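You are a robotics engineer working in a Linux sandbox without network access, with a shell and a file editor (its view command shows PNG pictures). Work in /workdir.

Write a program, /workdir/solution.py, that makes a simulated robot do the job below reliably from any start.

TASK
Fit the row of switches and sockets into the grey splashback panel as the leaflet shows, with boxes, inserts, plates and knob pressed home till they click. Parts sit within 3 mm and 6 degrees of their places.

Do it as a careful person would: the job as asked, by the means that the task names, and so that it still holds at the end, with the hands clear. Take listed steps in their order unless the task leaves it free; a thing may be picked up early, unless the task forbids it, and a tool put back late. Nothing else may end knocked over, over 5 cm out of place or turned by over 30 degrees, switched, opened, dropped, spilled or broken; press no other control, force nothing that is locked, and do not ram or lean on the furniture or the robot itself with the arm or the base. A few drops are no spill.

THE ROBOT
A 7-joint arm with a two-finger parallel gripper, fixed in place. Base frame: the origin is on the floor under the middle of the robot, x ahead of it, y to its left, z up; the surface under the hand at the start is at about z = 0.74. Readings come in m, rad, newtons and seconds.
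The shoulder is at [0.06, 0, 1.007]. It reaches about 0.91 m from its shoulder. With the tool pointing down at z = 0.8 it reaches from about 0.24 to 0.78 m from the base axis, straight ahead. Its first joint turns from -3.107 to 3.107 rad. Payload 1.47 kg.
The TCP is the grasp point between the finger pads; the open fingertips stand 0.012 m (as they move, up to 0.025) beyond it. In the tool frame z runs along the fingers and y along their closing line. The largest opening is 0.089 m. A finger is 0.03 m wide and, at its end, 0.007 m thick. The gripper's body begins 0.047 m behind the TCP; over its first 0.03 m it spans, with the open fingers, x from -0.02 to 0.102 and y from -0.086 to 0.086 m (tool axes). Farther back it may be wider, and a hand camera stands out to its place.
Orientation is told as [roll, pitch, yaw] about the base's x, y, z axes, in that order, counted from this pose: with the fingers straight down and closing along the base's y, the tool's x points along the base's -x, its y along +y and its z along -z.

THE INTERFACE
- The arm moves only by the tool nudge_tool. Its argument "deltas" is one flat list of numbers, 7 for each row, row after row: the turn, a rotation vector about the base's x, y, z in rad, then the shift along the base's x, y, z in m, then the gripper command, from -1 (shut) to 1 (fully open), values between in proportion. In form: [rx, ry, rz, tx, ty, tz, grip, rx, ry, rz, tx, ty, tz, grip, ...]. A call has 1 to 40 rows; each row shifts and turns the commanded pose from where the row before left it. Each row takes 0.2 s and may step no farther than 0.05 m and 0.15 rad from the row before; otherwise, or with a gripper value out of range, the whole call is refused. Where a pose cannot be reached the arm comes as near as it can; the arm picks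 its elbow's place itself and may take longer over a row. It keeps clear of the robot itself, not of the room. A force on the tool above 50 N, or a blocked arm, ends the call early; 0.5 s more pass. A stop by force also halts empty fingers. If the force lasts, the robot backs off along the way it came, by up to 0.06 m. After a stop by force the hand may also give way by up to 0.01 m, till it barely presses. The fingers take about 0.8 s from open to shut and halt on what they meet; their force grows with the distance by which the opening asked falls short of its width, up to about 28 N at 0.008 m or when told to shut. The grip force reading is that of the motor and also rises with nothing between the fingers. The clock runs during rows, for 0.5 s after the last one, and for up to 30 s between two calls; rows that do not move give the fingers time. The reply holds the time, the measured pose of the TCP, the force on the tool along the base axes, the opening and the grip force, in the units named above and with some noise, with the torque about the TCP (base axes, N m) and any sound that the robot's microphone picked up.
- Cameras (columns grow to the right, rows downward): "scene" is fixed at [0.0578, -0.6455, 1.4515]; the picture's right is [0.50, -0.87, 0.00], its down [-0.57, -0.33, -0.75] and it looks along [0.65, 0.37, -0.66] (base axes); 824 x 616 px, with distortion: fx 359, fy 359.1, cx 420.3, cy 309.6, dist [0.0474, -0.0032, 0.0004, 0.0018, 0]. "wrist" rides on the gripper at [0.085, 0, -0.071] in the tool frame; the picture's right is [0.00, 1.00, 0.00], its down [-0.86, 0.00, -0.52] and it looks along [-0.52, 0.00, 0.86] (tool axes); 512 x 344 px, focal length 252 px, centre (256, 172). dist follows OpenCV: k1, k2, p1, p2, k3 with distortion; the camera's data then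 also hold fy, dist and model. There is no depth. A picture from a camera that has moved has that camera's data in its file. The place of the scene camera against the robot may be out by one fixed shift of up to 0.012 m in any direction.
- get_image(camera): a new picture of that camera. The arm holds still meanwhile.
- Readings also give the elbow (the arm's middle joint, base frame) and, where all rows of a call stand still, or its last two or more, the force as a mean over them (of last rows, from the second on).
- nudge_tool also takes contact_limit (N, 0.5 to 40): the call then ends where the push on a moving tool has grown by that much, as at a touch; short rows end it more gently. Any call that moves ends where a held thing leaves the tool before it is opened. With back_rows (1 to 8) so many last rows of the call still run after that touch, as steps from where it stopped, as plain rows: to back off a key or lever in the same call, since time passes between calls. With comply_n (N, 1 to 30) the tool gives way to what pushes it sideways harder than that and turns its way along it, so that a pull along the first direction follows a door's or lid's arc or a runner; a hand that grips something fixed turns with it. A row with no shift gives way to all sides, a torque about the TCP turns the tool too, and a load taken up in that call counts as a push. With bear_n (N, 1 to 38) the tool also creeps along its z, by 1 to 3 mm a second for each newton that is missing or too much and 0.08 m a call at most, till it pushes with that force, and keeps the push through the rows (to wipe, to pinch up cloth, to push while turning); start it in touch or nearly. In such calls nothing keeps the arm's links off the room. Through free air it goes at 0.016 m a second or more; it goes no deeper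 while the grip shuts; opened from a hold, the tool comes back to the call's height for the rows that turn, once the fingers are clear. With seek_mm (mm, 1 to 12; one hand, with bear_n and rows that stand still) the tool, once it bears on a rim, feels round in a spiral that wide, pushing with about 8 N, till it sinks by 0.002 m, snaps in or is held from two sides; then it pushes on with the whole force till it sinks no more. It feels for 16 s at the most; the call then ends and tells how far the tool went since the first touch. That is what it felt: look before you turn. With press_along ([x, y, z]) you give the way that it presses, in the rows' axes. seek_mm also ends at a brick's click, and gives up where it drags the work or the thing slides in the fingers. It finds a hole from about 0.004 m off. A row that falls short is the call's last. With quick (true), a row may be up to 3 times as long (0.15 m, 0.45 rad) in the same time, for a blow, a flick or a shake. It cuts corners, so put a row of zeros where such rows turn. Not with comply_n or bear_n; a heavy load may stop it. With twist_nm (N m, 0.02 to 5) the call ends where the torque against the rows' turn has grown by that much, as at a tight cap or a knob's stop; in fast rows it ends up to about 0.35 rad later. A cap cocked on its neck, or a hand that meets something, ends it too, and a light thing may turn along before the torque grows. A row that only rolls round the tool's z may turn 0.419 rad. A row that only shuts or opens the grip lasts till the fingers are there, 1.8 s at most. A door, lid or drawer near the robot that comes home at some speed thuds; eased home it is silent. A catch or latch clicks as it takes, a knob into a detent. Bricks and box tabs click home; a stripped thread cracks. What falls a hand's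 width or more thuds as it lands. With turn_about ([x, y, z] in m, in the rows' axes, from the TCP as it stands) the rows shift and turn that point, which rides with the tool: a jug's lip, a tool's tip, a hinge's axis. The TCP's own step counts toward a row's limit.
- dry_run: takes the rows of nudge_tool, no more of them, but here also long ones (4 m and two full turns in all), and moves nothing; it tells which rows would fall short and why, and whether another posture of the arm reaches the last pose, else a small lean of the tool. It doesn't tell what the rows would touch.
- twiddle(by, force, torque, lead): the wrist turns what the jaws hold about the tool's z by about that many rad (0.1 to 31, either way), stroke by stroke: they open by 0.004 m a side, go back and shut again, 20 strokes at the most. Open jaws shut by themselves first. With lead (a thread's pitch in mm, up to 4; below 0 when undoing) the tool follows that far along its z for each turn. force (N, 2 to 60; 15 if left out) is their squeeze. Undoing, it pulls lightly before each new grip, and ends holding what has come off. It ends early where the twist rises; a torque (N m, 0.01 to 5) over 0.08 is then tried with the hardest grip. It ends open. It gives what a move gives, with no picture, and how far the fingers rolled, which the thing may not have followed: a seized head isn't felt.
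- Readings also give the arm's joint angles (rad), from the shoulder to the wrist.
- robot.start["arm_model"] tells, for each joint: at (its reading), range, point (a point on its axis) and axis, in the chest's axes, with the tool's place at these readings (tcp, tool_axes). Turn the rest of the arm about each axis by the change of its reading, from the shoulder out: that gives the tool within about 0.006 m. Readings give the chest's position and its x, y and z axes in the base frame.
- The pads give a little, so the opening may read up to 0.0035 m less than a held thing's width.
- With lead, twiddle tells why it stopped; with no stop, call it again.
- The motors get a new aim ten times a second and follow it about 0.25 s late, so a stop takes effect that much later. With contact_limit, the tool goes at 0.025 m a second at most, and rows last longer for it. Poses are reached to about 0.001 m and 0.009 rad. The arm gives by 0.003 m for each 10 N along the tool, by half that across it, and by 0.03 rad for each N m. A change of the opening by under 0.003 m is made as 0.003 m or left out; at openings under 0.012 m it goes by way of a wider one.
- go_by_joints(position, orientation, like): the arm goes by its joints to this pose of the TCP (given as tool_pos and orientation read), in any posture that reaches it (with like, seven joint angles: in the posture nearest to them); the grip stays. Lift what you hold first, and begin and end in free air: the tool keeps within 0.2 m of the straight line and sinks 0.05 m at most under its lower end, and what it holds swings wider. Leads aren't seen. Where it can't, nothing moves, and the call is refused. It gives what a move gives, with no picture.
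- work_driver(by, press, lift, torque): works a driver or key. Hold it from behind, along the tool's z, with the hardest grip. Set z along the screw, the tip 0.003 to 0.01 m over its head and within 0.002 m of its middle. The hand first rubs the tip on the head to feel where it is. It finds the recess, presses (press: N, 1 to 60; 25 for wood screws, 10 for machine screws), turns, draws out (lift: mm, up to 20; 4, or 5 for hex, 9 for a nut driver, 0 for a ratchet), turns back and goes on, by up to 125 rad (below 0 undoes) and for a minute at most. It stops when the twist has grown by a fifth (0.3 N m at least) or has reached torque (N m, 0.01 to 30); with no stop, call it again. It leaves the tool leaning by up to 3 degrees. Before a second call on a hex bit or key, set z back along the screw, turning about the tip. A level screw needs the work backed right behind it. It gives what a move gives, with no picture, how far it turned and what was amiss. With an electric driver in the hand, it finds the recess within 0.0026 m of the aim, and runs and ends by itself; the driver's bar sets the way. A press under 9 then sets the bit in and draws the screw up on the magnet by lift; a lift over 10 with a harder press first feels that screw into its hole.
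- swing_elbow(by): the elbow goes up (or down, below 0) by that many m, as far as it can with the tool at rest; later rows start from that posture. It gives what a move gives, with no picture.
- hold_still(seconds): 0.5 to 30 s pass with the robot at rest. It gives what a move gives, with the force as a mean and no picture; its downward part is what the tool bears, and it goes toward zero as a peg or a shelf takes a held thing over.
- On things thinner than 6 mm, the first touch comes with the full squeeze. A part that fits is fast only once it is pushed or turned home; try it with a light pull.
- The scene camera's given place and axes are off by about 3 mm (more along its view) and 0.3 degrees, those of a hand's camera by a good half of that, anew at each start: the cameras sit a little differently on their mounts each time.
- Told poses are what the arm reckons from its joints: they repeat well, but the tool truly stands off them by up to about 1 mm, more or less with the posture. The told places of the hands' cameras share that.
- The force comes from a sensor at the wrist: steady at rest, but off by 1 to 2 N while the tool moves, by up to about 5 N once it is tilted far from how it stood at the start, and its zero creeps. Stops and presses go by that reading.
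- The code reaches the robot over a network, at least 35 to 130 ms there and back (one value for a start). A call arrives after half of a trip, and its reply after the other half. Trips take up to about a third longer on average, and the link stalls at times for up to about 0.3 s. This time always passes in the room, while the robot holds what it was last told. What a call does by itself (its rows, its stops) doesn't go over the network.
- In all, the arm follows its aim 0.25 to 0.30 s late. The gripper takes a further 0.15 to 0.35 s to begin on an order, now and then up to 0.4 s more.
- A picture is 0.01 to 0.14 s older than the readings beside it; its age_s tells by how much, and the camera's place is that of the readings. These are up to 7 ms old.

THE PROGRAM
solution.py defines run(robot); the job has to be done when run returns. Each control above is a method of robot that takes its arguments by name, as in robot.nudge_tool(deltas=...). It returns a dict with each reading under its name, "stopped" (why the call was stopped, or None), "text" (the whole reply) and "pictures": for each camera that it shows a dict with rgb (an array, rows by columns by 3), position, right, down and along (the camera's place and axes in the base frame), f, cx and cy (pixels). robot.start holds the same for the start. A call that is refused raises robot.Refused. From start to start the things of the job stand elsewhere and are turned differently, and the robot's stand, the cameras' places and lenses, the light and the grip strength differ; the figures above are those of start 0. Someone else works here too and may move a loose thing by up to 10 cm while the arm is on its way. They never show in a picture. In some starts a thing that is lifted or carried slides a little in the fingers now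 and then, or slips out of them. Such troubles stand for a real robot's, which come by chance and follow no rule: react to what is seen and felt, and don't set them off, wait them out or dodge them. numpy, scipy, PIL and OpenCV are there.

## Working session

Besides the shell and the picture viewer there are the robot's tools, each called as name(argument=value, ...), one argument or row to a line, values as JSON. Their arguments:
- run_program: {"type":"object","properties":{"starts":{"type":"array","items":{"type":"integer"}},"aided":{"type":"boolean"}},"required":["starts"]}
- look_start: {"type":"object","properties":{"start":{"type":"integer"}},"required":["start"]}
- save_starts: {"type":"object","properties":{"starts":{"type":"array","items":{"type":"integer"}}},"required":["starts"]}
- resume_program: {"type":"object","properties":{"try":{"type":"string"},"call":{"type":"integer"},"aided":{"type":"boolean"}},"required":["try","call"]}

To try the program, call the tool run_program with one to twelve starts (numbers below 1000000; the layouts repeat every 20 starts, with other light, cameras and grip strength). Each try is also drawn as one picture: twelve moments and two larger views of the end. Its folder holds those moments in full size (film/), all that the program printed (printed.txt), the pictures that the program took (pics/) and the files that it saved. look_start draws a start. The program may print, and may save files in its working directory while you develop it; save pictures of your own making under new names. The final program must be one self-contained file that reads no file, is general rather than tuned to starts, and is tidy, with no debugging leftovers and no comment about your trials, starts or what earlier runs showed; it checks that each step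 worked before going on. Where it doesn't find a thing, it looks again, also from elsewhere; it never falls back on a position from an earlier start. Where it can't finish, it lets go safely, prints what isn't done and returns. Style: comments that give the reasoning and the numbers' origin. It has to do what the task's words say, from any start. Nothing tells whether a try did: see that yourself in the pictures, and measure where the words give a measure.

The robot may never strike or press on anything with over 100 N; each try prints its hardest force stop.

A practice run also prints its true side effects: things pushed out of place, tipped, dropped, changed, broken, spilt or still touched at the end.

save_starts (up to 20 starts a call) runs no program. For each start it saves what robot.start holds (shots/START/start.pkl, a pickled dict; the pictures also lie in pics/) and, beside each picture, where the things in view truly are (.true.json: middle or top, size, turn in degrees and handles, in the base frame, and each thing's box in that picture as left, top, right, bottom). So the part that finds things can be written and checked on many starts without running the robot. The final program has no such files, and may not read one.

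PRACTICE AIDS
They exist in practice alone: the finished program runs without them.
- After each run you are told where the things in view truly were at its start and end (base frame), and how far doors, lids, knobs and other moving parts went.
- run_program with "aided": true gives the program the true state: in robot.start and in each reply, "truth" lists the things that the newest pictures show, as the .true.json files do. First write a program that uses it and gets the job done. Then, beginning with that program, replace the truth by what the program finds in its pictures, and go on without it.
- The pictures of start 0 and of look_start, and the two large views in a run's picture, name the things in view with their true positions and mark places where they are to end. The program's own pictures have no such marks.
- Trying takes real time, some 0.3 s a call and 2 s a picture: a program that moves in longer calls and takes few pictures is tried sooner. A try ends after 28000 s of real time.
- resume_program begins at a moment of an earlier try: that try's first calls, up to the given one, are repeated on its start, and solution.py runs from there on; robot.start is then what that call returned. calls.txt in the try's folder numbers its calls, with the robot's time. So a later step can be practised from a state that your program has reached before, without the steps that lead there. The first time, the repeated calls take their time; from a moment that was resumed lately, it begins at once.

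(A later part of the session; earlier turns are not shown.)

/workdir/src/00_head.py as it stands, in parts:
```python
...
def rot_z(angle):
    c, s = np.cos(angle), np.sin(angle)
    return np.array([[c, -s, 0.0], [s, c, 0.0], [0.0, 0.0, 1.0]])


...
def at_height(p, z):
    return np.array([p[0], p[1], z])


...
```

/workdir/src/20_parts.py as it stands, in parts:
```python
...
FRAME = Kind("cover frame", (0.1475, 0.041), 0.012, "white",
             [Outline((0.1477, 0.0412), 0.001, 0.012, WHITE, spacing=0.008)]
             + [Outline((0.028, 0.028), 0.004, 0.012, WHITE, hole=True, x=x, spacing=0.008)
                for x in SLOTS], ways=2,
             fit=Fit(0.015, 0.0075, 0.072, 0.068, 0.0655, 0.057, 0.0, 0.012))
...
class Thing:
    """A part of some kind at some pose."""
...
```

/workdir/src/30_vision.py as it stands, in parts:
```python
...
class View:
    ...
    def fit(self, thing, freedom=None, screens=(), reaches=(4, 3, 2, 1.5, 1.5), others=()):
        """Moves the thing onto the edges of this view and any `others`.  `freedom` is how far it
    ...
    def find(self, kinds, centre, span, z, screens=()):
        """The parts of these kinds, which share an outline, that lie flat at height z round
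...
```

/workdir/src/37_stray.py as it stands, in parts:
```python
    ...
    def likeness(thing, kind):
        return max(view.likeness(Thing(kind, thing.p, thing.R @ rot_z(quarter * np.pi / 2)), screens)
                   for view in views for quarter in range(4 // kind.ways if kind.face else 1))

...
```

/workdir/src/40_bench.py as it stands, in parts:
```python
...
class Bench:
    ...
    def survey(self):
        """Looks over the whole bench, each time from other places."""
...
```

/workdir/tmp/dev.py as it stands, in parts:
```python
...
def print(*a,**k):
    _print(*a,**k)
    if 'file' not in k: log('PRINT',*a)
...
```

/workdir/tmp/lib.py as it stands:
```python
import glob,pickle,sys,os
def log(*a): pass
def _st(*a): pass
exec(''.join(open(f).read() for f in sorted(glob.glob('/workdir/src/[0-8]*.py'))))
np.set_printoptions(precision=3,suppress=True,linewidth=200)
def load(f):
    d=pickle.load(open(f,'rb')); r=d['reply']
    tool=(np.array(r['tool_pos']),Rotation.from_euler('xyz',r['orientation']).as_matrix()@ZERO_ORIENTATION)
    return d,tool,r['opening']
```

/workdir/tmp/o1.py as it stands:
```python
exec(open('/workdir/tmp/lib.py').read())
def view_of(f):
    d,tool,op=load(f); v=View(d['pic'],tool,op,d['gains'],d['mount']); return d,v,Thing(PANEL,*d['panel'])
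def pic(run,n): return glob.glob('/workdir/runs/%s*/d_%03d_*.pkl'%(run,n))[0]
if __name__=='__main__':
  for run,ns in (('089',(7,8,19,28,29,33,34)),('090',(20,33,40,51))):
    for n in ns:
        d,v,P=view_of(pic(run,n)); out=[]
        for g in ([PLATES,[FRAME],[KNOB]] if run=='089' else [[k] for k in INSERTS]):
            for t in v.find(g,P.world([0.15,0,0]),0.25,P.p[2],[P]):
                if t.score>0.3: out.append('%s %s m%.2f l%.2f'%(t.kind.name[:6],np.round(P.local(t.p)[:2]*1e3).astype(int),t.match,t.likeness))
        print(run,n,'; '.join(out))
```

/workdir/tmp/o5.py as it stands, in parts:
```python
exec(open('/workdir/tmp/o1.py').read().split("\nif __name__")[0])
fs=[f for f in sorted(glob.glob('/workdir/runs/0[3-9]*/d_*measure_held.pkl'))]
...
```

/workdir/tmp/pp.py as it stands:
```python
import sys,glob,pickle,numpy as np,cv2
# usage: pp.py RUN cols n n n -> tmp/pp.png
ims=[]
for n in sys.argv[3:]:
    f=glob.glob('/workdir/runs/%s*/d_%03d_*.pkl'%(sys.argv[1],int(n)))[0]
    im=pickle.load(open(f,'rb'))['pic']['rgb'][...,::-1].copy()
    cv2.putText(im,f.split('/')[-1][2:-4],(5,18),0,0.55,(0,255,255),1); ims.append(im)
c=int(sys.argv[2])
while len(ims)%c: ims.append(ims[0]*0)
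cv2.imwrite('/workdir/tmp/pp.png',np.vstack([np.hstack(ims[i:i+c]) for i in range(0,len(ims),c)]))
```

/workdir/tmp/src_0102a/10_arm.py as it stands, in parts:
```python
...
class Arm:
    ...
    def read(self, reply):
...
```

run_program(
  starts=[230,231,233,234,238,221,223,226],
  aided=true,
)

```text
start 230: the program ran to its end; ended at 986 s after 564 calls; force stops 0; side effects: none; picture: runs/100_start230/film.png
truly, at the start (base frame, m): cover frame middle [0.431, 0.12, 0.746], turned -48.0 degrees; flush box middle [0.335, 0.426, 0.758], turned 164.0 degrees; flush box middle [0.2, 0.41, 0.758], turned -132.0 degrees; flush box middle [0.247, 0.309, 0.758], turned -175.0 degrees; flush box middle [0.19, 0.554, 0.758], turned -70.0 degrees; red light switch insert middle [0.709, 0.039, 0.758], turned -123.0 degrees; blue dimmer insert middle [0.582, -0.05, 0.766], turned -78.0 degrees; black socket insert middle [0.864, -0.128, 0.758], turned -138.0 degrees; green aerial insert middle [0.738, -0.161, 0.758], turned 67.0 degrees; rocker plate middle [0.857, -0.012, 0.748], turned 124.0 degrees; dimmer plate middle [0.522, 0.398, 0.746], turned -120.0 degrees; socket plate middle [0.45, 0.295, 0.748], turned 73.0 degrees; aerial plate middle [0.412, 0.583, 0.748], turned 158.0 degrees; dimmer knob middle [0.79, -0.047, 0.747], turned -175.0 degrees
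truly, at the end (base frame, m): cover frame middle [0.487, 0.246, 0.803], turned -45.0 degrees; blue dimmer insert middle [0.461, 0.271, 0.801], turned -45.0 degrees; rocker plate middle [0.411, 0.321, 0.812], turned -45.0 degrees; dimmer plate middle [0.461, 0.271, 0.81], turned -135.0 degrees; socket plate middle [0.512, 0.221, 0.812], turned 135.0 degrees; aerial plate middle [0.562, 0.171, 0.812], turned 135.0 degrees; dimmer knob middle [0.461, 0.271, 0.824], turned -119.0 degrees; leaflet middle [0.745, 0.425, 0.873], turned -50.0 degrees
the red insert has slipped out of the fingers
the rocker plate has slipped out of the fingers
the rocker plate did not click home
All parts are fitted.

start 231: the program ran to its end; ended at 1112 s after 579 calls; force stops 0; side effects: none; picture: runs/100_start231/film.png
truly, at the start (base frame, m): cover frame middle [0.365, -0.029, 0.746], turned -86.0 degrees; flush box middle [0.34, 0.196, 0.758], turned 81.0 degrees; flush box middle [0.525, 0.3, 0.758], turned 37.0 degrees; flush box middle [0.644, 0.185, 0.758], turned -179.0 degrees; flush box middle [0.468, 0.473, 0.758], turned 16.0 degrees; red light switch insert middle [0.664, -0.018, 0.758], turned 92.0 degrees; blue dimmer insert middle [0.354, -0.289, 0.766], turned 56.0 degrees; black socket insert middle [0.696, -0.422, 0.758], turned 83.0 degrees; green aerial insert middle [0.374, -0.442, 0.758], turned 86.0 degrees; rocker plate middle [0.549, -0.237, 0.748], turned -11.0 degrees; dimmer plate middle [0.524, 0.06, 0.746], turned 8.0 degrees; socket plate middle [0.521, -0.34, 0.748], turned -74.0 degrees; aerial plate middle [0.661, 0.311, 0.748], turned -147.0 degrees; dimmer knob middle [0.594, -0.516, 0.747], turned 31.0 degrees
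truly, at the end (base frame, m): cover frame middle [0.525, -0.021, 0.806], turned -90.0 degrees; red light switch insert middle [0.518, 0.086, 0.793], turned 90.0 degrees; blue dimmer insert middle [0.518, 0.015, 0.802], turned 91.0 degrees; black socket insert middle [0.518, -0.056, 0.793], turned 91.0 degrees; green aerial insert middle [0.518, -0.127, 0.793], turned 90.0 degrees; rocker plate middle [0.549, -0.237, 0.748], turned -11.0 degrees; dimmer plate middle [0.404, 0.291, 0.746], turned 132.0 degrees; socket plate middle [0.521, -0.34, 0.748], turned -74.0 degrees; aerial plate middle [0.661, 0.311, 0.748], turned -147.0 degrees; dimmer knob middle [0.594, -0.516, 0.747], turned 31.0 degrees; leaflet middle [0.847, 0.006, 0.873], turned -83.0 degrees
the fingers did not take the green insert as they should
the cover frame has slipped out of the fingers
the cover frame is not to be found
Not fitted: cover frame, rocker plate, dimmer plate, socket plate, aerial plate, knob

start 233: the program ran to its end; ended at 666 s after 354 calls; force stops 0; side effects: none; picture: runs/100_start233/film.png
truly, at the start (base frame, m): cover frame middle [0.383, -0.13, 0.746], turned -97.0 degrees; flush box middle [0.632, -0.026, 0.758], turned -3.0 degrees; flush box middle [0.364, 0.11, 0.758], turned -17.0 degrees; flush box middle [0.507, 0.099, 0.758], turned -102.0 degrees; flush box middle [0.498, 0.195, 0.758], turned 4.0 degrees; red light switch insert middle [0.474, -0.429, 0.758], turned -3.0 degrees; blue dimmer insert middle [0.622, -0.433, 0.766], turned 14.0 degrees; black socket insert middle [0.364, -0.49, 0.758], turned -94.0 degrees; green aerial insert middle [0.362, -0.668, 0.758], turned -25.0 degrees; rocker plate middle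 [0.458, -0.621, 0.748], turned -84.0 degrees; dimmer plate middle [0.627, -0.202, 0.746], turned -6.0 degrees; socket plate middle [0.52, -0.212, 0.748], turned 108.0 degrees; aerial plate middle [0.443, 0.315, 0.748], turned -38.0 degrees; dimmer knob middle [0.671, -0.531, 0.747], turned -117.0 degrees
truly, at the end (base frame, m): cover frame middle [0.519, -0.17, 0.803], turned -90.0 degrees; red light switch insert middle [0.518, -0.063, 0.793], turned 90.0 degrees; blue dimmer insert middle [0.518, -0.134, 0.801], turned 90.0 degrees; black socket insert middle [0.518, -0.205, 0.793], turned -90.0 degrees; green aerial insert middle [0.518, -0.276, 0.793], turned 90.0 degrees; rocker plate middle [0.458, -0.621, 0.748], turned -84.0 degrees; dimmer plate middle [0.627, -0.202, 0.746], turned -6.0 degrees; socket plate middle [0.503, -0.303, 0.818], turned 159.0 degrees; aerial plate middle [0.443, 0.315, 0.748], turned -38.0 degrees; dimmer knob middle [0.671, -0.531, 0.747], turned -117.0 degrees; leaflet middle [0.815, -0.093, 0.873], turned -93.0 degrees
the fingers met something on their way to the box
the cover frame does not go down over the inserts
Not fitted: cover frame, rocker plate, dimmer plate, socket plate, aerial plate, knob

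start 234: the program ran to its end; ended at 847 s after 471 calls; force stops 0; side effects: none; picture: runs/100_start234/film.png
truly, at the start (base frame, m): cover frame middle [0.277, 0.251, 0.746], turned -54.0 degrees; flush box middle [0.251, 0.587, 0.758], turned -109.0 degrees; flush box middle [-0.019, 0.53, 0.758], turned -14.0 degrees; flush box middle [0.163, 0.451, 0.758], turned 97.0 degrees; flush box middle [0.106, 0.575, 0.758], turned 137.0 degrees; red light switch insert middle [0.771, 0.26, 0.758], turned -91.0 degrees; blue dimmer insert middle [0.648, 0.14, 0.766], turned -39.0 degrees; black socket insert middle [0.711, -0.113, 0.758], turned -1.0 degrees; green aerial insert middle [0.464, 0.099, 0.758], turned 122.0 degrees; rocker plate middle [0.451, 0.464, 0.748], turned -82.0 degrees; dimmer plate middle [0.302, 0.433, 0.746], turned 174.0 degrees; socket plate middle [0.644, 0.296, 0.748], turned -136.0 degrees; aerial plate middle [0.126, 0.703, 0.748], turned -29.0 degrees; dimmer knob middle [0.543, 0.034, 0.747], turned -169.0 degrees
truly, at the end (base frame, m): cover frame middle [0.38, 0.352, 0.803], turned -45.0 degrees; blue dimmer insert middle [0.355, 0.377, 0.801], turned -45.0 degrees; black socket insert middle [0.406, 0.327, 0.793], turned 135.0 degrees; rocker plate middle [0.305, 0.427, 0.812], turned -45.0 degrees; dimmer plate middle [0.355, 0.377, 0.81], turned 45.0 degrees; socket plate middle [0.406, 0.327, 0.812], turned -45.0 degrees; aerial plate middle [0.456, 0.277, 0.812], turned -45.0 degrees; dimmer knob middle [0.355, 0.377, 0.824], turned -128.0 degrees; leaflet middle [0.607, 0.585, 0.873], turned -36.0 degrees
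the fingers did not take the blue insert as they should
All parts are fitted.

start 238: the program ran to its end; ended at 817 s after 464 calls; force stops 0; side effects: none; picture: runs/100_start238/film.png
truly, at the start (base frame, m): cover frame middle [0.468, -0.005, 0.746], turned 91.0 degrees; flush box middle [0.611, 0.307, 0.758], turned 40.0 degrees; flush box middle [0.471, 0.479, 0.758], turned -177.0 degrees; flush box middle [0.753, 0.243, 0.758], turned -81.0 degrees; flush box middle [0.441, 0.212, 0.758], turned -179.0 degrees; red light switch insert middle [0.693, -0.438, 0.758], turned 43.0 degrees; blue dimmer insert middle [0.522, -0.419, 0.766], turned 86.0 degrees; black socket insert middle [0.662, -0.554, 0.758], turned 150.0 degrees; green aerial insert middle [0.498, -0.307, 0.758], turned -38.0 degrees; rocker plate middle [0.505, -0.555, 0.748], turned -118.0 degrees; dimmer plate middle [0.609, -0.07, 0.746], turned -10.0 degrees; socket plate middle [0.714, -0.244, 0.748], turned 140.0 degrees; aerial plate middle [0.719, -0.049, 0.748], turned 1.0 degrees; dimmer knob middle [0.467, -0.201, 0.747], turned 101.0 degrees
truly, at the end (base frame, m): cover frame middle [0.618, -0.02, 0.803], turned 90.0 degrees; blue dimmer insert middle [0.618, 0.016, 0.801], turned 90.0 degrees; black socket insert middle [0.618, -0.055, 0.793], turned -89.0 degrees; rocker plate middle [0.618, 0.087, 0.812], turned -90.0 degrees; dimmer plate middle [0.618, 0.016, 0.81], turned 90.0 degrees; socket plate middle [0.618, -0.055, 0.812], turned 91.0 degrees; aerial plate middle [0.618, -0.126, 0.812], turned -90.0 degrees; dimmer knob middle [0.618, 0.016, 0.824], turned 127.0 degrees; leaflet middle [0.889, -0.074, 0.873], turned -92.0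 degrees
the fingers met something on their way to the box
All parts are fitted.

start 221: the program ran to its end; ended at 674 s after 388 calls; force stops 0; side effects: none; picture: runs/100_start221/film.png
truly, at the start (base frame, m): cover frame middle [0.412, 0.21, 0.746], turned -49.0 degrees; flush box middle [0.472, 0.493, 0.758], turned 139.0 degrees; flush box middle [0.121, 0.448, 0.758], turned 28.0 degrees; flush box middle [0.286, 0.511, 0.758], turned -76.0 degrees; flush box middle [0.166, 0.556, 0.758], turned 8.0 degrees; red light switch insert middle [0.594, 0.368, 0.758], turned 33.0 degrees; blue dimmer insert middle [0.552, 0.053, 0.766], turned -146.0 degrees; black socket insert middle [0.661, 0.156, 0.758], turned 3.0 degrees; green aerial insert middle [0.683, -0.056, 0.758], turned -44.0 degrees; rocker plate middle [0.719, 0.268, 0.748], turned 106.0 degrees; dimmer plate middle [0.36, 0.602, 0.746], turned -25.0 degrees; socket plate middle [0.901, 0.075, 0.748], turned -131.0 degrees; aerial plate middle [0.273, 0.679, 0.748], turned -81.0 degrees; dimmer knob middle [0.749, -0.119, 0.747], turned 155.0 degrees
truly, at the end (base frame, m): cover frame middle [0.486, 0.317, 0.803], turned -45.0 degrees; black socket insert middle [0.512, 0.292, 0.793], turned -45.0 degrees; rocker plate middle [0.411, 0.392, 0.812], turned -45.0 degrees; dimmer plate middle [0.461, 0.342, 0.81], turned -45.0 degrees; socket plate middle [0.512, 0.292, 0.812], turned -45.0 degrees; aerial plate middle [0.562, 0.241, 0.812], turned -45.0 degrees; dimmer knob middle [0.461, 0.342, 0.824], turned -150.0 degrees; leaflet middle [0.636, 0.58, 0.873], turned -47.0 degrees
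All parts are fitted.

start 223: the program ran to its end; ended at 663 s after 375 calls; force stops 0; side effects: none; picture: runs/100_start223/film.png
truly, at the start (base frame, m): cover frame middle [0.306, 0.281, 0.746], turned -47.0 degrees; flush box middle [0.141, 0.434, 0.758], turned -90.0 degrees; flush box middle [0.002, 0.585, 0.758], turned 70.0 degrees; flush box middle [0.466, 0.51, 0.758], turned 39.0 degrees; flush box middle [0.241, 0.59, 0.758], turned -12.0 degrees; red light switch insert middle [0.662, -0.072, 0.758], turned 21.0 degrees; blue dimmer insert middle [0.508, 0.109, 0.766], turned -76.0 degrees; black socket insert middle [0.64, 0.169, 0.758], turned 170.0 degrees; green aerial insert middle [0.588, 0.03, 0.758], turned -33.0 degrees; rocker plate middle [0.641, 0.336, 0.748], turned 172.0 degrees; dimmer plate middle [0.389, 0.571, 0.746], turned 13.0 degrees; socket plate middle [0.788, 0.319, 0.748], turned -166.0 degrees; aerial plate middle [0.332, 0.661, 0.748], turned 28.0 degrees; dimmer knob middle [0.727, 0.012, 0.747], turned -178.0 degrees
truly, at the end (base frame, m): cover frame middle [0.451, 0.352, 0.803], turned -45.0 degrees; blue dimmer insert middle [0.426, 0.377, 0.801], turned -45.0 degrees; black socket insert middle [0.476, 0.327, 0.793], turned 135.0 degrees; rocker plate middle [0.376, 0.427, 0.812], turned -45.0 degrees; dimmer plate middle [0.426, 0.377, 0.81], turned -45.0 degrees; socket plate middle [0.476, 0.327, 0.812], turned 135.0 degrees; aerial plate middle [0.526, 0.277, 0.812], turned -45.0 degrees; dimmer knob middle [0.426, 0.377, 0.824], turned -134.0 degrees; leaflet middle [0.619, 0.603, 0.873], turned -49.0 degrees
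All parts are fitted.

start 226: the program ran to its end; ended at 764 s after 431 calls; force stops 0; side effects: none; picture: runs/100_start226/film.png
truly, at the start (base frame, m): cover frame middle [0.399, 0.234, 0.746], turned -49.0 degrees; flush box middle [0.192, 0.384, 0.758], turned -128.0 degrees; flush box middle [0.077, 0.542, 0.758], turned 150.0 degrees; flush box middle [0.168, 0.591, 0.758], turned 35.0 degrees; flush box middle [0.277, 0.619, 0.758], turned -140.0 degrees; red light switch insert middle [0.622, 0.406, 0.758], turned -164.0 degrees; blue dimmer insert middle [0.597, 0.056, 0.766], turned -124.0 degrees; black socket insert middle [0.645, 0.156, 0.758], turned 150.0 degrees; green aerial insert middle [0.696, -0.003, 0.758], turned -27.0 degrees; rocker plate middle [0.838, 0.084, 0.748], turned -105.0 degrees; dimmer plate middle [0.37, 0.515, 0.746], turned -120.0 degrees; socket plate middle [0.748, 0.19, 0.748], turned -54.0 degrees; aerial plate middle [0.243, 0.467, 0.748], turned 5.0 degrees; dimmer knob middle [0.777, -0.096, 0.747], turned -150.0 degrees
truly, at the end (base frame, m): cover frame middle [0.486, 0.317, 0.803], turned -45.0 degrees; black socket insert middle [0.512, 0.292, 0.793], turned 135.0 degrees; rocker plate middle [0.411, 0.392, 0.812], turned -45.0 degrees; dimmer plate middle [0.461, 0.342, 0.81], turned 135.0 degrees; socket plate middle [0.512, 0.292, 0.812], turned -45.0 degrees; aerial plate middle [0.562, 0.241, 0.812], turned -45.0 degrees; dimmer knob middle [0.461, 0.342, 0.824], turned -99.0 degrees; leaflet middle [0.698, 0.577, 0.873], turned -41.0 degrees
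All parts are fitted.
```

```bash
cd /workdir; tmp/L 100_start231 . 220 | sed -n '/SNAP.*cover frame/,$p' | head -40; echo; tmp/L 100_start233 . 220 | sed -n '/SNAP.*green/,$p' | head -70
```

```text
[306|558] SNAP 306 fit_part cover frame
[309|564] approach #47 cover frame score 0.97 true-est [ 0.1  0.3 -0. ] yaw -0.4 tilt 0 r 0.31 lean 0.00 twist 0.17 open 31 upright 5.3s
[313|573]   grip 15.1 F [-0.4  0.1 -0.1] q [ 0.  -0.1 -0.1  2.8 -0.   0.4 -0.2]
[315|575]   match 0.8042 0.8042
[315|575]   held #48 True shift [ 0.3  0.6 -0.2] turn [-4.8 -2.9  1.3] true-est [-0.1  0.1  0. ] yaw -0.2 tilt 0 open 14.8
[316|577] STOPPED nudge_tool stopped in row 7: the held thing left the tool; the commanded pose is now the measured one
[318|580] DROP at [ 0.5  0.8 74. ]
[318|580] TROUBLE in lower_in the cover frame has slipped out of the fingers
[318|580] PRINT the cover frame has slipped out of the fingers
[318|580] SNAP 318 fit_part cover frame
[325|588]    fine cover frame m0.89 l1.00 [521.8 -18.  801.5] tilt 4
[325|588]    fine upturned cover frame m0.63 l1.00 [521.2 -18.1 806.7] tilt 12
[329|599]    fine cover frame m0.96 l1.00 [521.9 -18.  801. ] tilt 3
[329|599]    fine upturned cover frame m0.68 l0.95 [521.4 -18.1 805.9] tilt 13
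[329|599] rescue cover frame ('cover frame', 0.96, array([-1.9,  4. , 60.9]), np.float64(3.4373794050968973), 'true-est [0.1 0.7 0. ] yaw -0.0 tilt 3')
[329|599]   grasp None
[341|622]    fine cover frame m0.83 l1.00 [523.8 -21.  799.5] tilt 4
[341|622]    fine upturned cover frame m0.63 l1.00 [523.1 -21.  805.2] tilt 13
[345|632]    fine cover frame m0.92 l1.00 [523.7 -21.  799.5] tilt 4
[345|632]    fine upturned cover frame m0.67 l1.00 [523.8 -21.1 798.9] tilt 3
[345|632] rescue cover frame ('cover frame', 0.92, array([ 1.1,  5.7, 59.5]), np.float64(3.588756210258405), 'true-est [-0.   1.  -0.5] yaw 0.1 tilt 3')
[345|632]   grasp None
[350|646] heard pop
[357|655]    fine cover frame m0.86 l1.00 [522.6 -19.2 800. ] tilt 4
[357|655]    fine upturned cover frame m0.64 l1.00 [522.  -19.2 805.7] tilt 13
[361|665]    fine cover frame m0.94 l1.00 [522.5 -19.2 799.9] tilt 4
[361|665]    fine upturned cover frame m0.68 l0.91 [521.8 -19.2 807.3] tilt 16
[361|665] rescue cover frame ('cover frame', 0.94, array([-0.7,  4.6, 59.9]), np.float64(4.294968518887966), 'true-est [-0.2  0.   0.1] yaw -0.2 tilt 4')
[361|665]   grasp None
[373|688]    fine cover frame m0.84 l1.00 [523.7 -21.2 799.9] tilt 4
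[373|688]    fine upturned cover frame m0.64 l1.00 [523.1 -21.2 805.6] tilt 13
[377|698]    fine cover frame m0.93 l1.00 [523.6 -21.3 799.9] tilt 4
[377|698]    fine upturned cover frame m0.67 l0.94 [523.1 -21.4 805.8] tilt 15
[377|698] rescue cover frame ('cover frame', 0.93, array([ 1.4,  5.7, 59.9]), np.float64(4.4837154017688725), 'true-est [-0.3  0.9  0.1] yaw 0.0 tilt 4')
[377|698]   grasp None
[389|721]    fine cover frame m0.87 l1.00 [523.4 -19.1 800.1] tilt 4
[389|721]    fine upturned cover frame m0.62 l1.00 [522.9 -19.1 805. ] tilt 13
[393|731]    fine cover frame m0.94 l1.00 [523.2 -19.  799.9] tilt 4
[393|731]    fine upturned cover frame m0.66 l0.94 [522.7 -19.1 805.5] tilt 14
[393|731] rescue cover frame ('cover frame', 0.94, array([-0.9,  5.3, 59.9]), np.float64(4.151122729872621), 'true-est [-0.   0.4  0.1] yaw 0.2 tilt 4')

[270|507] SNAP 270 fit_part green insert
[273|513] approach #43 green insert score 0.91 true-est [ 0.3 -0.2 -0. ] yaw -0.2 tilt 0 r 0.73 lean 0.14 twist 0.71 open 58 RELOCATE 5.1s
[277|522]   grip 41.9 F [-0.7  0.3 -0.7] q [-1.3  1.1  0.2  0.9 -0.1  1.  -0.7]
[279|527]   set down at [ 339.7 -140.7    0. ] polar [-1.   0.6  0.8  0.1 -0.1  0.7] q [-1.3  0.6  0.3  1.8 -0.1  0.7 -0.7] F [-0.9  0.4 -0.1]
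[284|534] approach #44 green insert score 0.95 true-est [ 0.5 -1.1 -0. ] yaw -0.3 tilt 0 r 0.60 lean 0.00 twist -0.85 open 58 upright 4.2s
[288|543]   grip 41.9 F [-0.6  0.1 -0.5] q [-1.   0.6  0.   1.7 -0.   0.8  0.9]
[290|547]   match 0.9595 0.9595
[290|547]   held #45 True shift [-0.2 -0.   0.4] turn [-0.2  6.3 -4.9] true-est [ 0.8 -0.1  0.4] yaw -0.4 tilt 0 open 41.9
[296|556]    try 1 [-0.6  0.  48.8] -3.8252
[297|558]    try 1 [-0.5  0.  36.3] -3.8069
[297|558]   lower True [-0.5  0.   1.3] F [-1.7 -0.4  0. ]
[303|565]   touch 1.3018
[304|566]     bear 22.0000 0.8111 [-5.9  3.2 22.2]
[305|568]   proud -0.0994 8 8
[306|569]   pressed true-est [ 0.3 -0.5 -0. ] yaw -0.1 tilt 0
[306|569] SNAP 306 fit_part cover frame
[309|573] approach #46 cover frame score 0.92 true-est [ 0.4 -0.6 -0. ] yaw 0.0 tilt 0 r 0.35 lean 0.00 twist 0.29 open 31 upright 5.0s
[313|582]   grip 15.1 F [-0.3  0.5 -0.2] q [-0.9  0.   0.4  2.7 -0.   0.4 -0.3]
[315|584]   match 0.6929 0.6929
[315|584]   held #47 True shift [ 0.  -0.  -0.3] turn [1.1 0.9 1.8] true-est [-0.  -0.2 -0.3] yaw 0.0 tilt 0 open 15.1
[319|590]    try 1 [ 0.2  0.3 65.6] 6.7486
[319|590]   lower True [0.2 0.3 8.6] F [ 0.1  0.7 -0.5]
[324|598]   touch 0.2003
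[327|603]   touch 16.6006
[328|607]   touch 16.8011
[329|611]   touch 16.9009
[333|620]   touch 0.4002
[336|625]   touch 16.6000
[337|629]   touch 16.5001
[338|633]   touch 16.7003
[342|643]   touch 0.1000
[345|647]   touch 16.6000
[346|651]   touch 16.6003
[347|655]   touch 16.7005
[349|660] PRINT the cover frame does not go down over the inserts
[352|663] PRINT Not fitted: cover frame, rocker plate, dimmer plate, socket plate, aerial plate, knob
[354|666] leaflet est-true [  2.  -23.8  -3.1] yaw 0.0566
[354|666] final cover frame true-est [ 0.8  0.7 -0. ] yaw -0.1 tilt 0 [0.797, 0.809]
[354|666] final rocker plate true-est [558.1 -61.2 -63.6] yaw 5.9 tilt 0 [0.74, 0.755]
[354|666] final dimmer plate true-est [ 68.5 108.6 -64.3] yaw -6.1 tilt 0 [0.74, 0.752]
[354|666] final socket plate true-est [ 98.2 -15.6   6.3] yaw 68.9 tilt 2 [0.809, 0.827]
[354|666] final aerial plate true-est [-590.9  -74.3  -63.7] yaw 51.9 tilt 0 [0.74, 0.755]
[354|666] final knob true-est [397.6 152.  -77.5] yaw 0.0 tilt 0 [0.74, 0.755]
[354|666] RESULT fitted 8 clicks 8 bad ['rocker plate', 'dimmer plate', 'socket plate', 'aerial plate', 'knob'] real 638s
```

```bash
cd /workdir && tmp/L 100_start233 . 200 | sed -n '1,/SNAP.*fit_part box/p' | grep -v '  arc\|  under' | head -20; ls runs/100_start233/d_* | sed 's/.*d_//' | sed -n '24,36p' | tr '\n' ' '; python3 tmp/pp.py 100_start233 2 26 27 46 47
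```

```text
[24|41] panel [ 518.3 -169.2  740. ] yaw -1.5687 mount [-0.2  0.3 -3.1 -1.  -2.3 -0.6] gains [ 96.7 100.  103.8] 32s
[45|87] survey 80s [('box', 1.0), ('box', 1.0), ('aeria', 1.0), ('box', 1.0), ('box', 0.91), ('knob', 0.44), ('dimme', 0.75), ('red i', 1.0), ('knob', 0.61), ('green', 1.0), ('knob', 1.0), ('blue ', 0
[75|152] SNAP 75 tip_up
[94|187] ATTEMPT drawn
[97|193]   set down at [  39.7 -140.1    0. ] polar [-0.7  0.4  0.8  0.8  0.1  0.1] q [-1.1  0.3  0.1  2.3  0.8  1.1 -1. ] F [-0.8  0.1  0.2]
[111|215] SNAP 111 fit_part box
024_view_into.pkl 025_view_into.pkl 026_look_around.pkl 027_view_into.pkl 028_view_into.pkl 029_view_into.pkl 030_view_into.pkl 031_approach.pkl 032_approach.pkl 033_approach.pkl 034_approach.pkl 035_approach.pkl 036_approach.pkl 
```

View /workdir/tmp/pp.png

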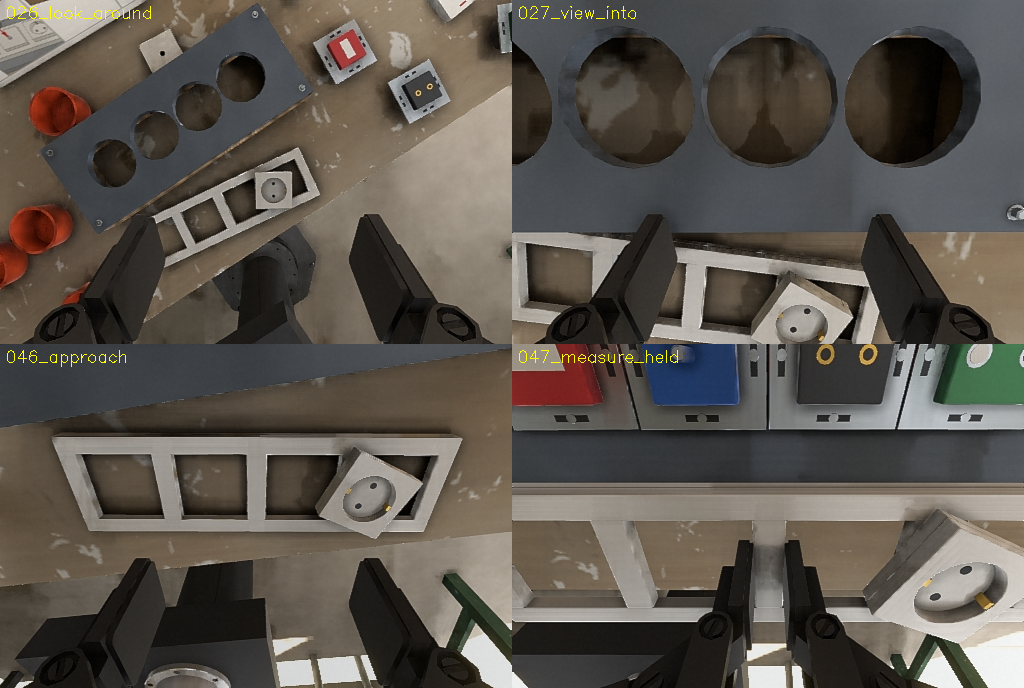

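```bash
cd /workdir && for d in runs/100*; do grep survey $d/log.txt | head -1 | python3 -c "
import sys,re
l=sys.stdin.read(); L=eval(l[l.index('[('):]); print(l[:22], sorted([(k,s) for k,s in L if s<0.85 and k!='knob']), 'n',len([1 for k,s in L if s>=0.85]), 'knobs',sorted([s for k,s in L if k=='knob'])[-2:])"; done; python3 tmp/pp.py 100_start233 3 8 9 10 11 12 7
```

```text
[41|77] survey 83s [(' [('blue ', 0.79), ('box', 0.84), ('cover', 0.71)] n 11 knobs [0.53, 1.0]
[41|78] survey 78s [(' [('aeria', 0.75), ('box', 0.8), ('cover', 0.6)] n 11 knobs [0.44, 1.0]
[41|80] survey 79s [(' [('aeria', 0.75), ('cover', 0.42), ('dimme', 0.75)] n 11 knobs [0.62, 0.91]
[45|84] survey 71s [(' [('black', 0.59), ('cover', 0.71)] n 11 knobs [0.47, 0.91]
[43|80] survey 68s [(' [('black', 0.6), ('cover', 0.37)] n 12 knobs [0.53, 0.88]
[45|87] survey 80s [(' [('dimme', 0.75)] n 11 knobs [0.62, 1.0]
[41|77] survey 75s [(' [('box', 0.81), ('box', 0.81), ('cover', 0.36)] n 10 knobs [0.57, 0.88]
[41|79] survey 78s [(' [('black', 0.59), ('box', 0.81), ('cover', 0.61), ('green', 0.82)] n 9 knobs [0.59, 0.94]
```

View /workdir/tmp/pp.png

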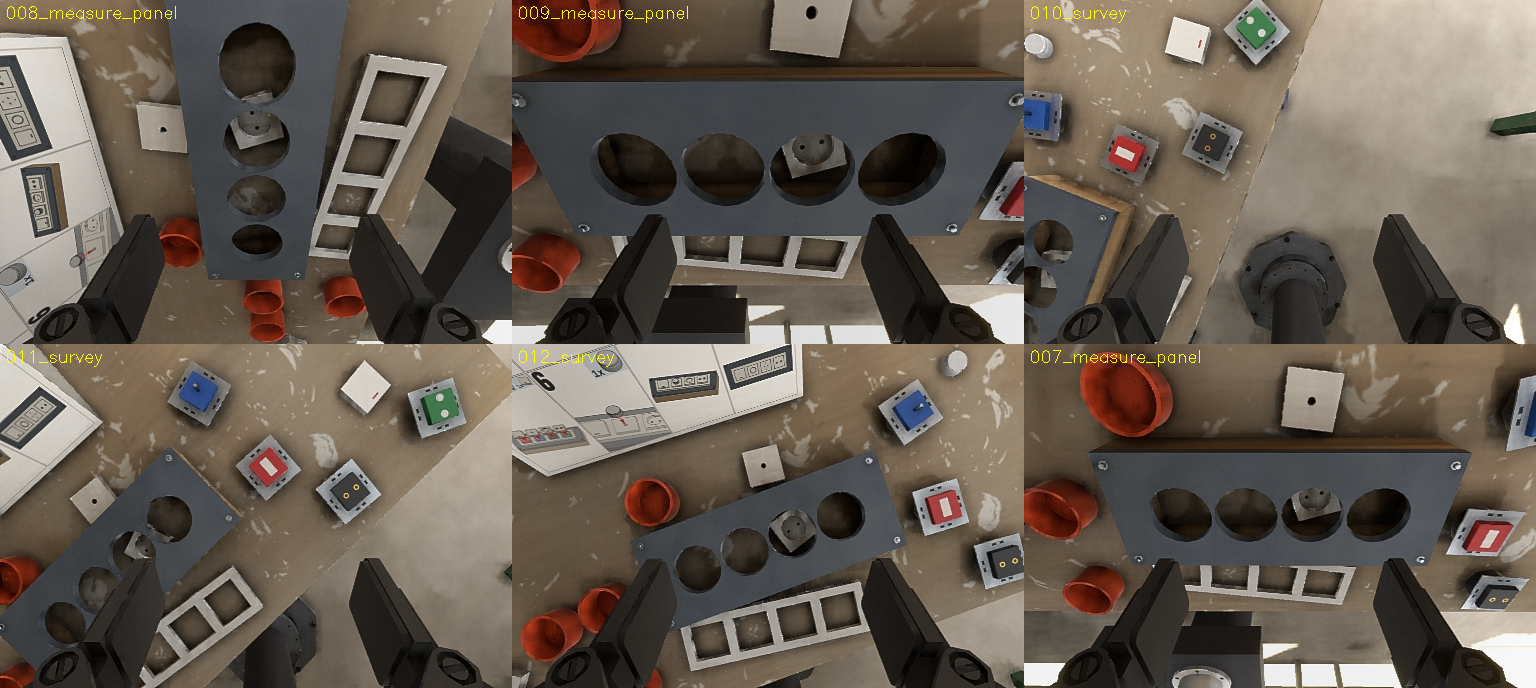

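```bash
cd /workdir && cat > tmp/o6.py <<'EOF'
exec(open('/workdir/tmp/o1.py').read().split("\nif __name__")[0])
for run in sorted(glob.glob('/workdir/runs/100*')):
    out=[]
    for f in sorted(glob.glob(run+'/d_*survey.pkl'))[:10]:
        d,v,P=view_of(f); tr=[t for t in d['truth'] or [] if 'frame' in t['name']]
        if not tr: out.append('-'); continue
        T=Thing(FRAME,at_height(tr[0]['centre'],P.p[2]),rot_z(np.radians(tr[0]['yaw']))); v.fit(T,screens=[P]); T.likeness=v.likeness(T,[P])
        if T.visible<0.3: out.append('.'); continue
        F=v.find([FRAME],v.at,0.36,P.p[2],[P])
        out.append('[v%.2f m%.2f l%.2f | %s]'%(T.visible,T.match,T.likeness,' '.join('%.2f@%.0f'%(t.score,np.linalg.norm(t.p-T.p)*1e3) for t in F)))
    print(run[-3:],' '.join(out))
EOF
python3 tmp/o6.py
```

```text
221 . [v0.58 m0.95 l1.00 | 0.87@0] [v0.78 m0.75 l1.00 | 0.71@0] [v0.36 m0.40 l1.00 | ] . . . . . .
223 . [v0.38 m0.47 l1.00 | 0.33@71] [v0.83 m0.70 l1.00 | 0.67@0] [v0.65 m0.74 l1.00 | 0.60@1 0.35@150] . . . . . .
226 . [v0.49 m0.78 l1.00 | 0.70@0] [v0.76 m0.76 l1.00 | 0.72@0] [v0.40 m0.48 l1.00 | 0.42@0] . . . . . .
230 . [v0.84 m0.91 l1.00 | 0.89@0] [v0.59 m0.78 l1.00 | 0.71@0] . . . . . . .
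231 . [v0.62 m0.72 l1.00 | 0.66@0] [v0.91 m0.95 l1.00 | 0.94@0 0.37@151] [v0.50 m0.65 l1.00 | 0.59@0] . . . . . .
233 . [v0.59 m0.70 l1.00 | 0.65@0] [v0.87 m0.78 l1.00 | 0.66@71] [v0.47 m0.67 l1.00 | 0.61@0] . . . . . .
234 . [v0.57 m0.80 l1.00 | 0.73@0] [v0.92 m0.81 l1.00 | 0.80@0 0.36@150] [v0.58 m0.57 l1.00 | 0.53@0] . . . . . .
238 . [v0.43 m0.59 l1.00 | 0.53@0] [v0.91 m0.63 l1.00 | 0.62@0] [v0.48 m0.51 l1.00 | 0.46@0] . . . [v0.44 m0.69 l1.00 | 0.61@0] . .
```

```bash
cd /workdir && tmp/L 100_start230 . 200 | sed -n '/SNAP.*rocker/,/SNAP.*dimmer/p' | grep -v '  fine' | head -70; tmp/L 100_start230 'DROP|rescue|RESULT' 200; for d in runs/100*; do grep -h RESULT $d/log.txt; done
```

```text
[361|664] SNAP 361 fit_part rocker plate
[364|669] approach #55 rocker plate score 1.00 true-est [ 0.5 -0.   0.5] yaw 0.2 tilt 0 r 0.79 lean 0.56 twist 0.61 open 71 RELOCATE 3.4s
[368|676]   grip 54.7 F [ 0.6 -0.6  0.6] q [-0.4  1.3  0.7  0.9 -0.5  0.6 -0.6]
[370|681]   set down at [325.3  42.4   0. ] polar [ 0.1  0.7  0.8  0.3 -0.5  0.6] q [-0.7  1.   0.8  1.7 -0.6  0.3 -0.5] F [ 0.2 -0.4  0.3]
[375|689] approach #56 rocker plate score 1.00 true-est [-0.1  0.2  0.5] yaw 0.3 tilt 0 r 0.69 lean 0.00 twist -0.96 open 71 upright 4.2s
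[379|696]   grip 54.4 F [ 0.  -0.3  0.4] q [-0.1  1.   0.3  1.1 -0.3  1.1  1.1]
[380|698] STOPPED nudge_tool stopped in row 6: the held thing left the tool; the commanded pose is now the measured one
[382|701] DROP at [256.4  48.6  50.7]
[382|701] TROUBLE in measure_held the rocker plate has slipped out of the fingers
[382|701] PRINT the rocker plate has slipped out of the fingers
[382|701] SNAP 382 fit_part rocker plate
[389|711] rescue rocker plate None
[391|717] approach #60 rocker plate score 1.00 true-est [0.2 0.1 0.5] yaw 0.1 tilt 0 r 0.67 lean 0.00 twist -2.32 open 71 upright 4.1s
[395|724]   grip 54.4 F [0.  0.  0.2] q [-0.   1.   0.2  1.2 -0.2  1.   2.4]
[397|731]   match 0.8077 0.2885
[397|731]   held #61 True shift [ 0.4 -0.   5.7] turn [ 1.7 65.  -1.5] true-est [ 0.9 -1.  -0.6] yaw 0.2 tilt 3 open 54.4
[400|736]    try 1 [-0.4  0.6 70. ] 1.2633
[401|737]    try 1 [-0.5  0.6 66.5] 1.1990
[402|738]    try 1 [-0.5  0.5 66. ] 1.1990
[402|738]   lower True [-0.5  0.5  2. ] F [2.3 1.6 1.1]
[408|747]   touch 3.0777
[409|750]   touch 3.1739
[410|754]   touch 2.8738
[411|756]     bear 22.0000 0.8195 [-2.4 -6.6 24. ]
[412|757]     bear 30.0000 0.8193 [-5.8 -8.5 34.5]
[413|758]     bear 38.0000 0.8192 [ -7.4 -10.4  43.4]
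[414|760]   proud 1.4327 8 9
[415|760]   pressed true-est [ 0.3 -0.2  1.5] yaw -0.0 tilt 0
[418|764]   touch 2.9755
[419|765]     bear 22.0000 0.8194 [-3.4 -4.8 23.6]
[420|767]     bear 30.0000 0.8193 [-5.6 -7.5 34.8]
[421|768]     bear 38.0000 0.8191 [-8.5 -8.7 43.4]
[422|769]   proud 1.3291 8 9
[423|770]   pressed true-est [ 0.3 -0.2  1.5] yaw -0.0 tilt 0
[427|778]   grip 54.7 F [-0.2  0.3  0.3] q [-0.1  0.3  0.9  2.2 -0.3  0.8  0.2]
[428|780] PRINT the rocker plate did not click home
[430|784]   set down at [-268.7   14.2    0. ] polar [ 1.1  0.5  0.8 -0.   0.   0. ] q [ 0.3  0.6  0.8  2.  -0.6  0.7  0.4] F [0.  0.  0.3]
[432|787] SNAP 432 fit_part rocker plate
[435|790] approach #62 rocker plate score 1.00 true-est [0.  0.2 0.5] yaw -0.4 tilt 0 r 0.51 lean 0.00 twist 0.04 open 71 upright 2.1s
[439|797]   grip 54.4 F [-0.2 -0.6  0.4] q [ 0.3  0.6  0.8  2.1 -0.6  0.7  0.4]
[441|801]   match 0.8654 0.7115
[441|801]   held #63 True shift [-1.4  0.1  1.9] turn [ 3.2 -9.9 -0.3] true-est [-0.1  1.3  0.9] yaw -0.1 tilt 0 open 54.4
[444|806]    try 1 [ 0.8 -0.4 69.2] -1.5759
[445|807]    try 1 [ 0.6 -0.5 69.1] -1.5759
[445|807]   lower True [ 0.6 -0.5  5.1] F [-0.1 -0.2  0. ]
[451|815]   touch 2.0004
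[452|816]     bear 22.0000 0.8179 [-5.1 -6.  23.6]
[453|818]   proud 0.2083 9 9
[454|818]   pressed true-est [ 0.3 -0.2  0.5] yaw -0.0 tilt 0
[454|818] SNAP 454 fit_part dimmer plate
[220|428] DROP at [-106.5   -0.9   62.3]
[231|446] rescue red insert ('red insert', 0.91, array([-106.8,   -0. ,   36.4]), np.float64(0.2904217346062374), 'true-est [ 0.6 -0.1 -0.4] yaw 0.0 tilt 0')
[283|528] rescue black insert None
[382|701] DROP at [256.4  48.6  50.7]
[389|711] rescue rocker plate None
[564|986] RESULT fitted 14 clicks 13 bad [] real 842s
[388|674] RESULT fitted 14 clicks 13 bad [] real 608s
[375|663] RESULT fitted 14 clicks 13 bad [] real 601s
[431|764] RESULT fitted 14 clicks 13 bad [] real 685s
[564|986] RESULT fitted 14 clicks 13 bad [] real 842s
[579|1112] RESULT fitted 8 clicks 7 bad ['cover frame', 'rocker plate', 'dimmer plate', 'socket plate', 'aerial plate', 'knob'] real 990s
[354|666] RESULT fitted 8 clicks 8 bad ['rocker plate', 'dimmer plate', 'socket plate', 'aerial plate', 'knob'] real 638s
[471|847] RESULT fitted 14 clicks 13 bad [] real 752s
[464|817] RESULT fitted 14 clicks 13 bad [] real 737s
```

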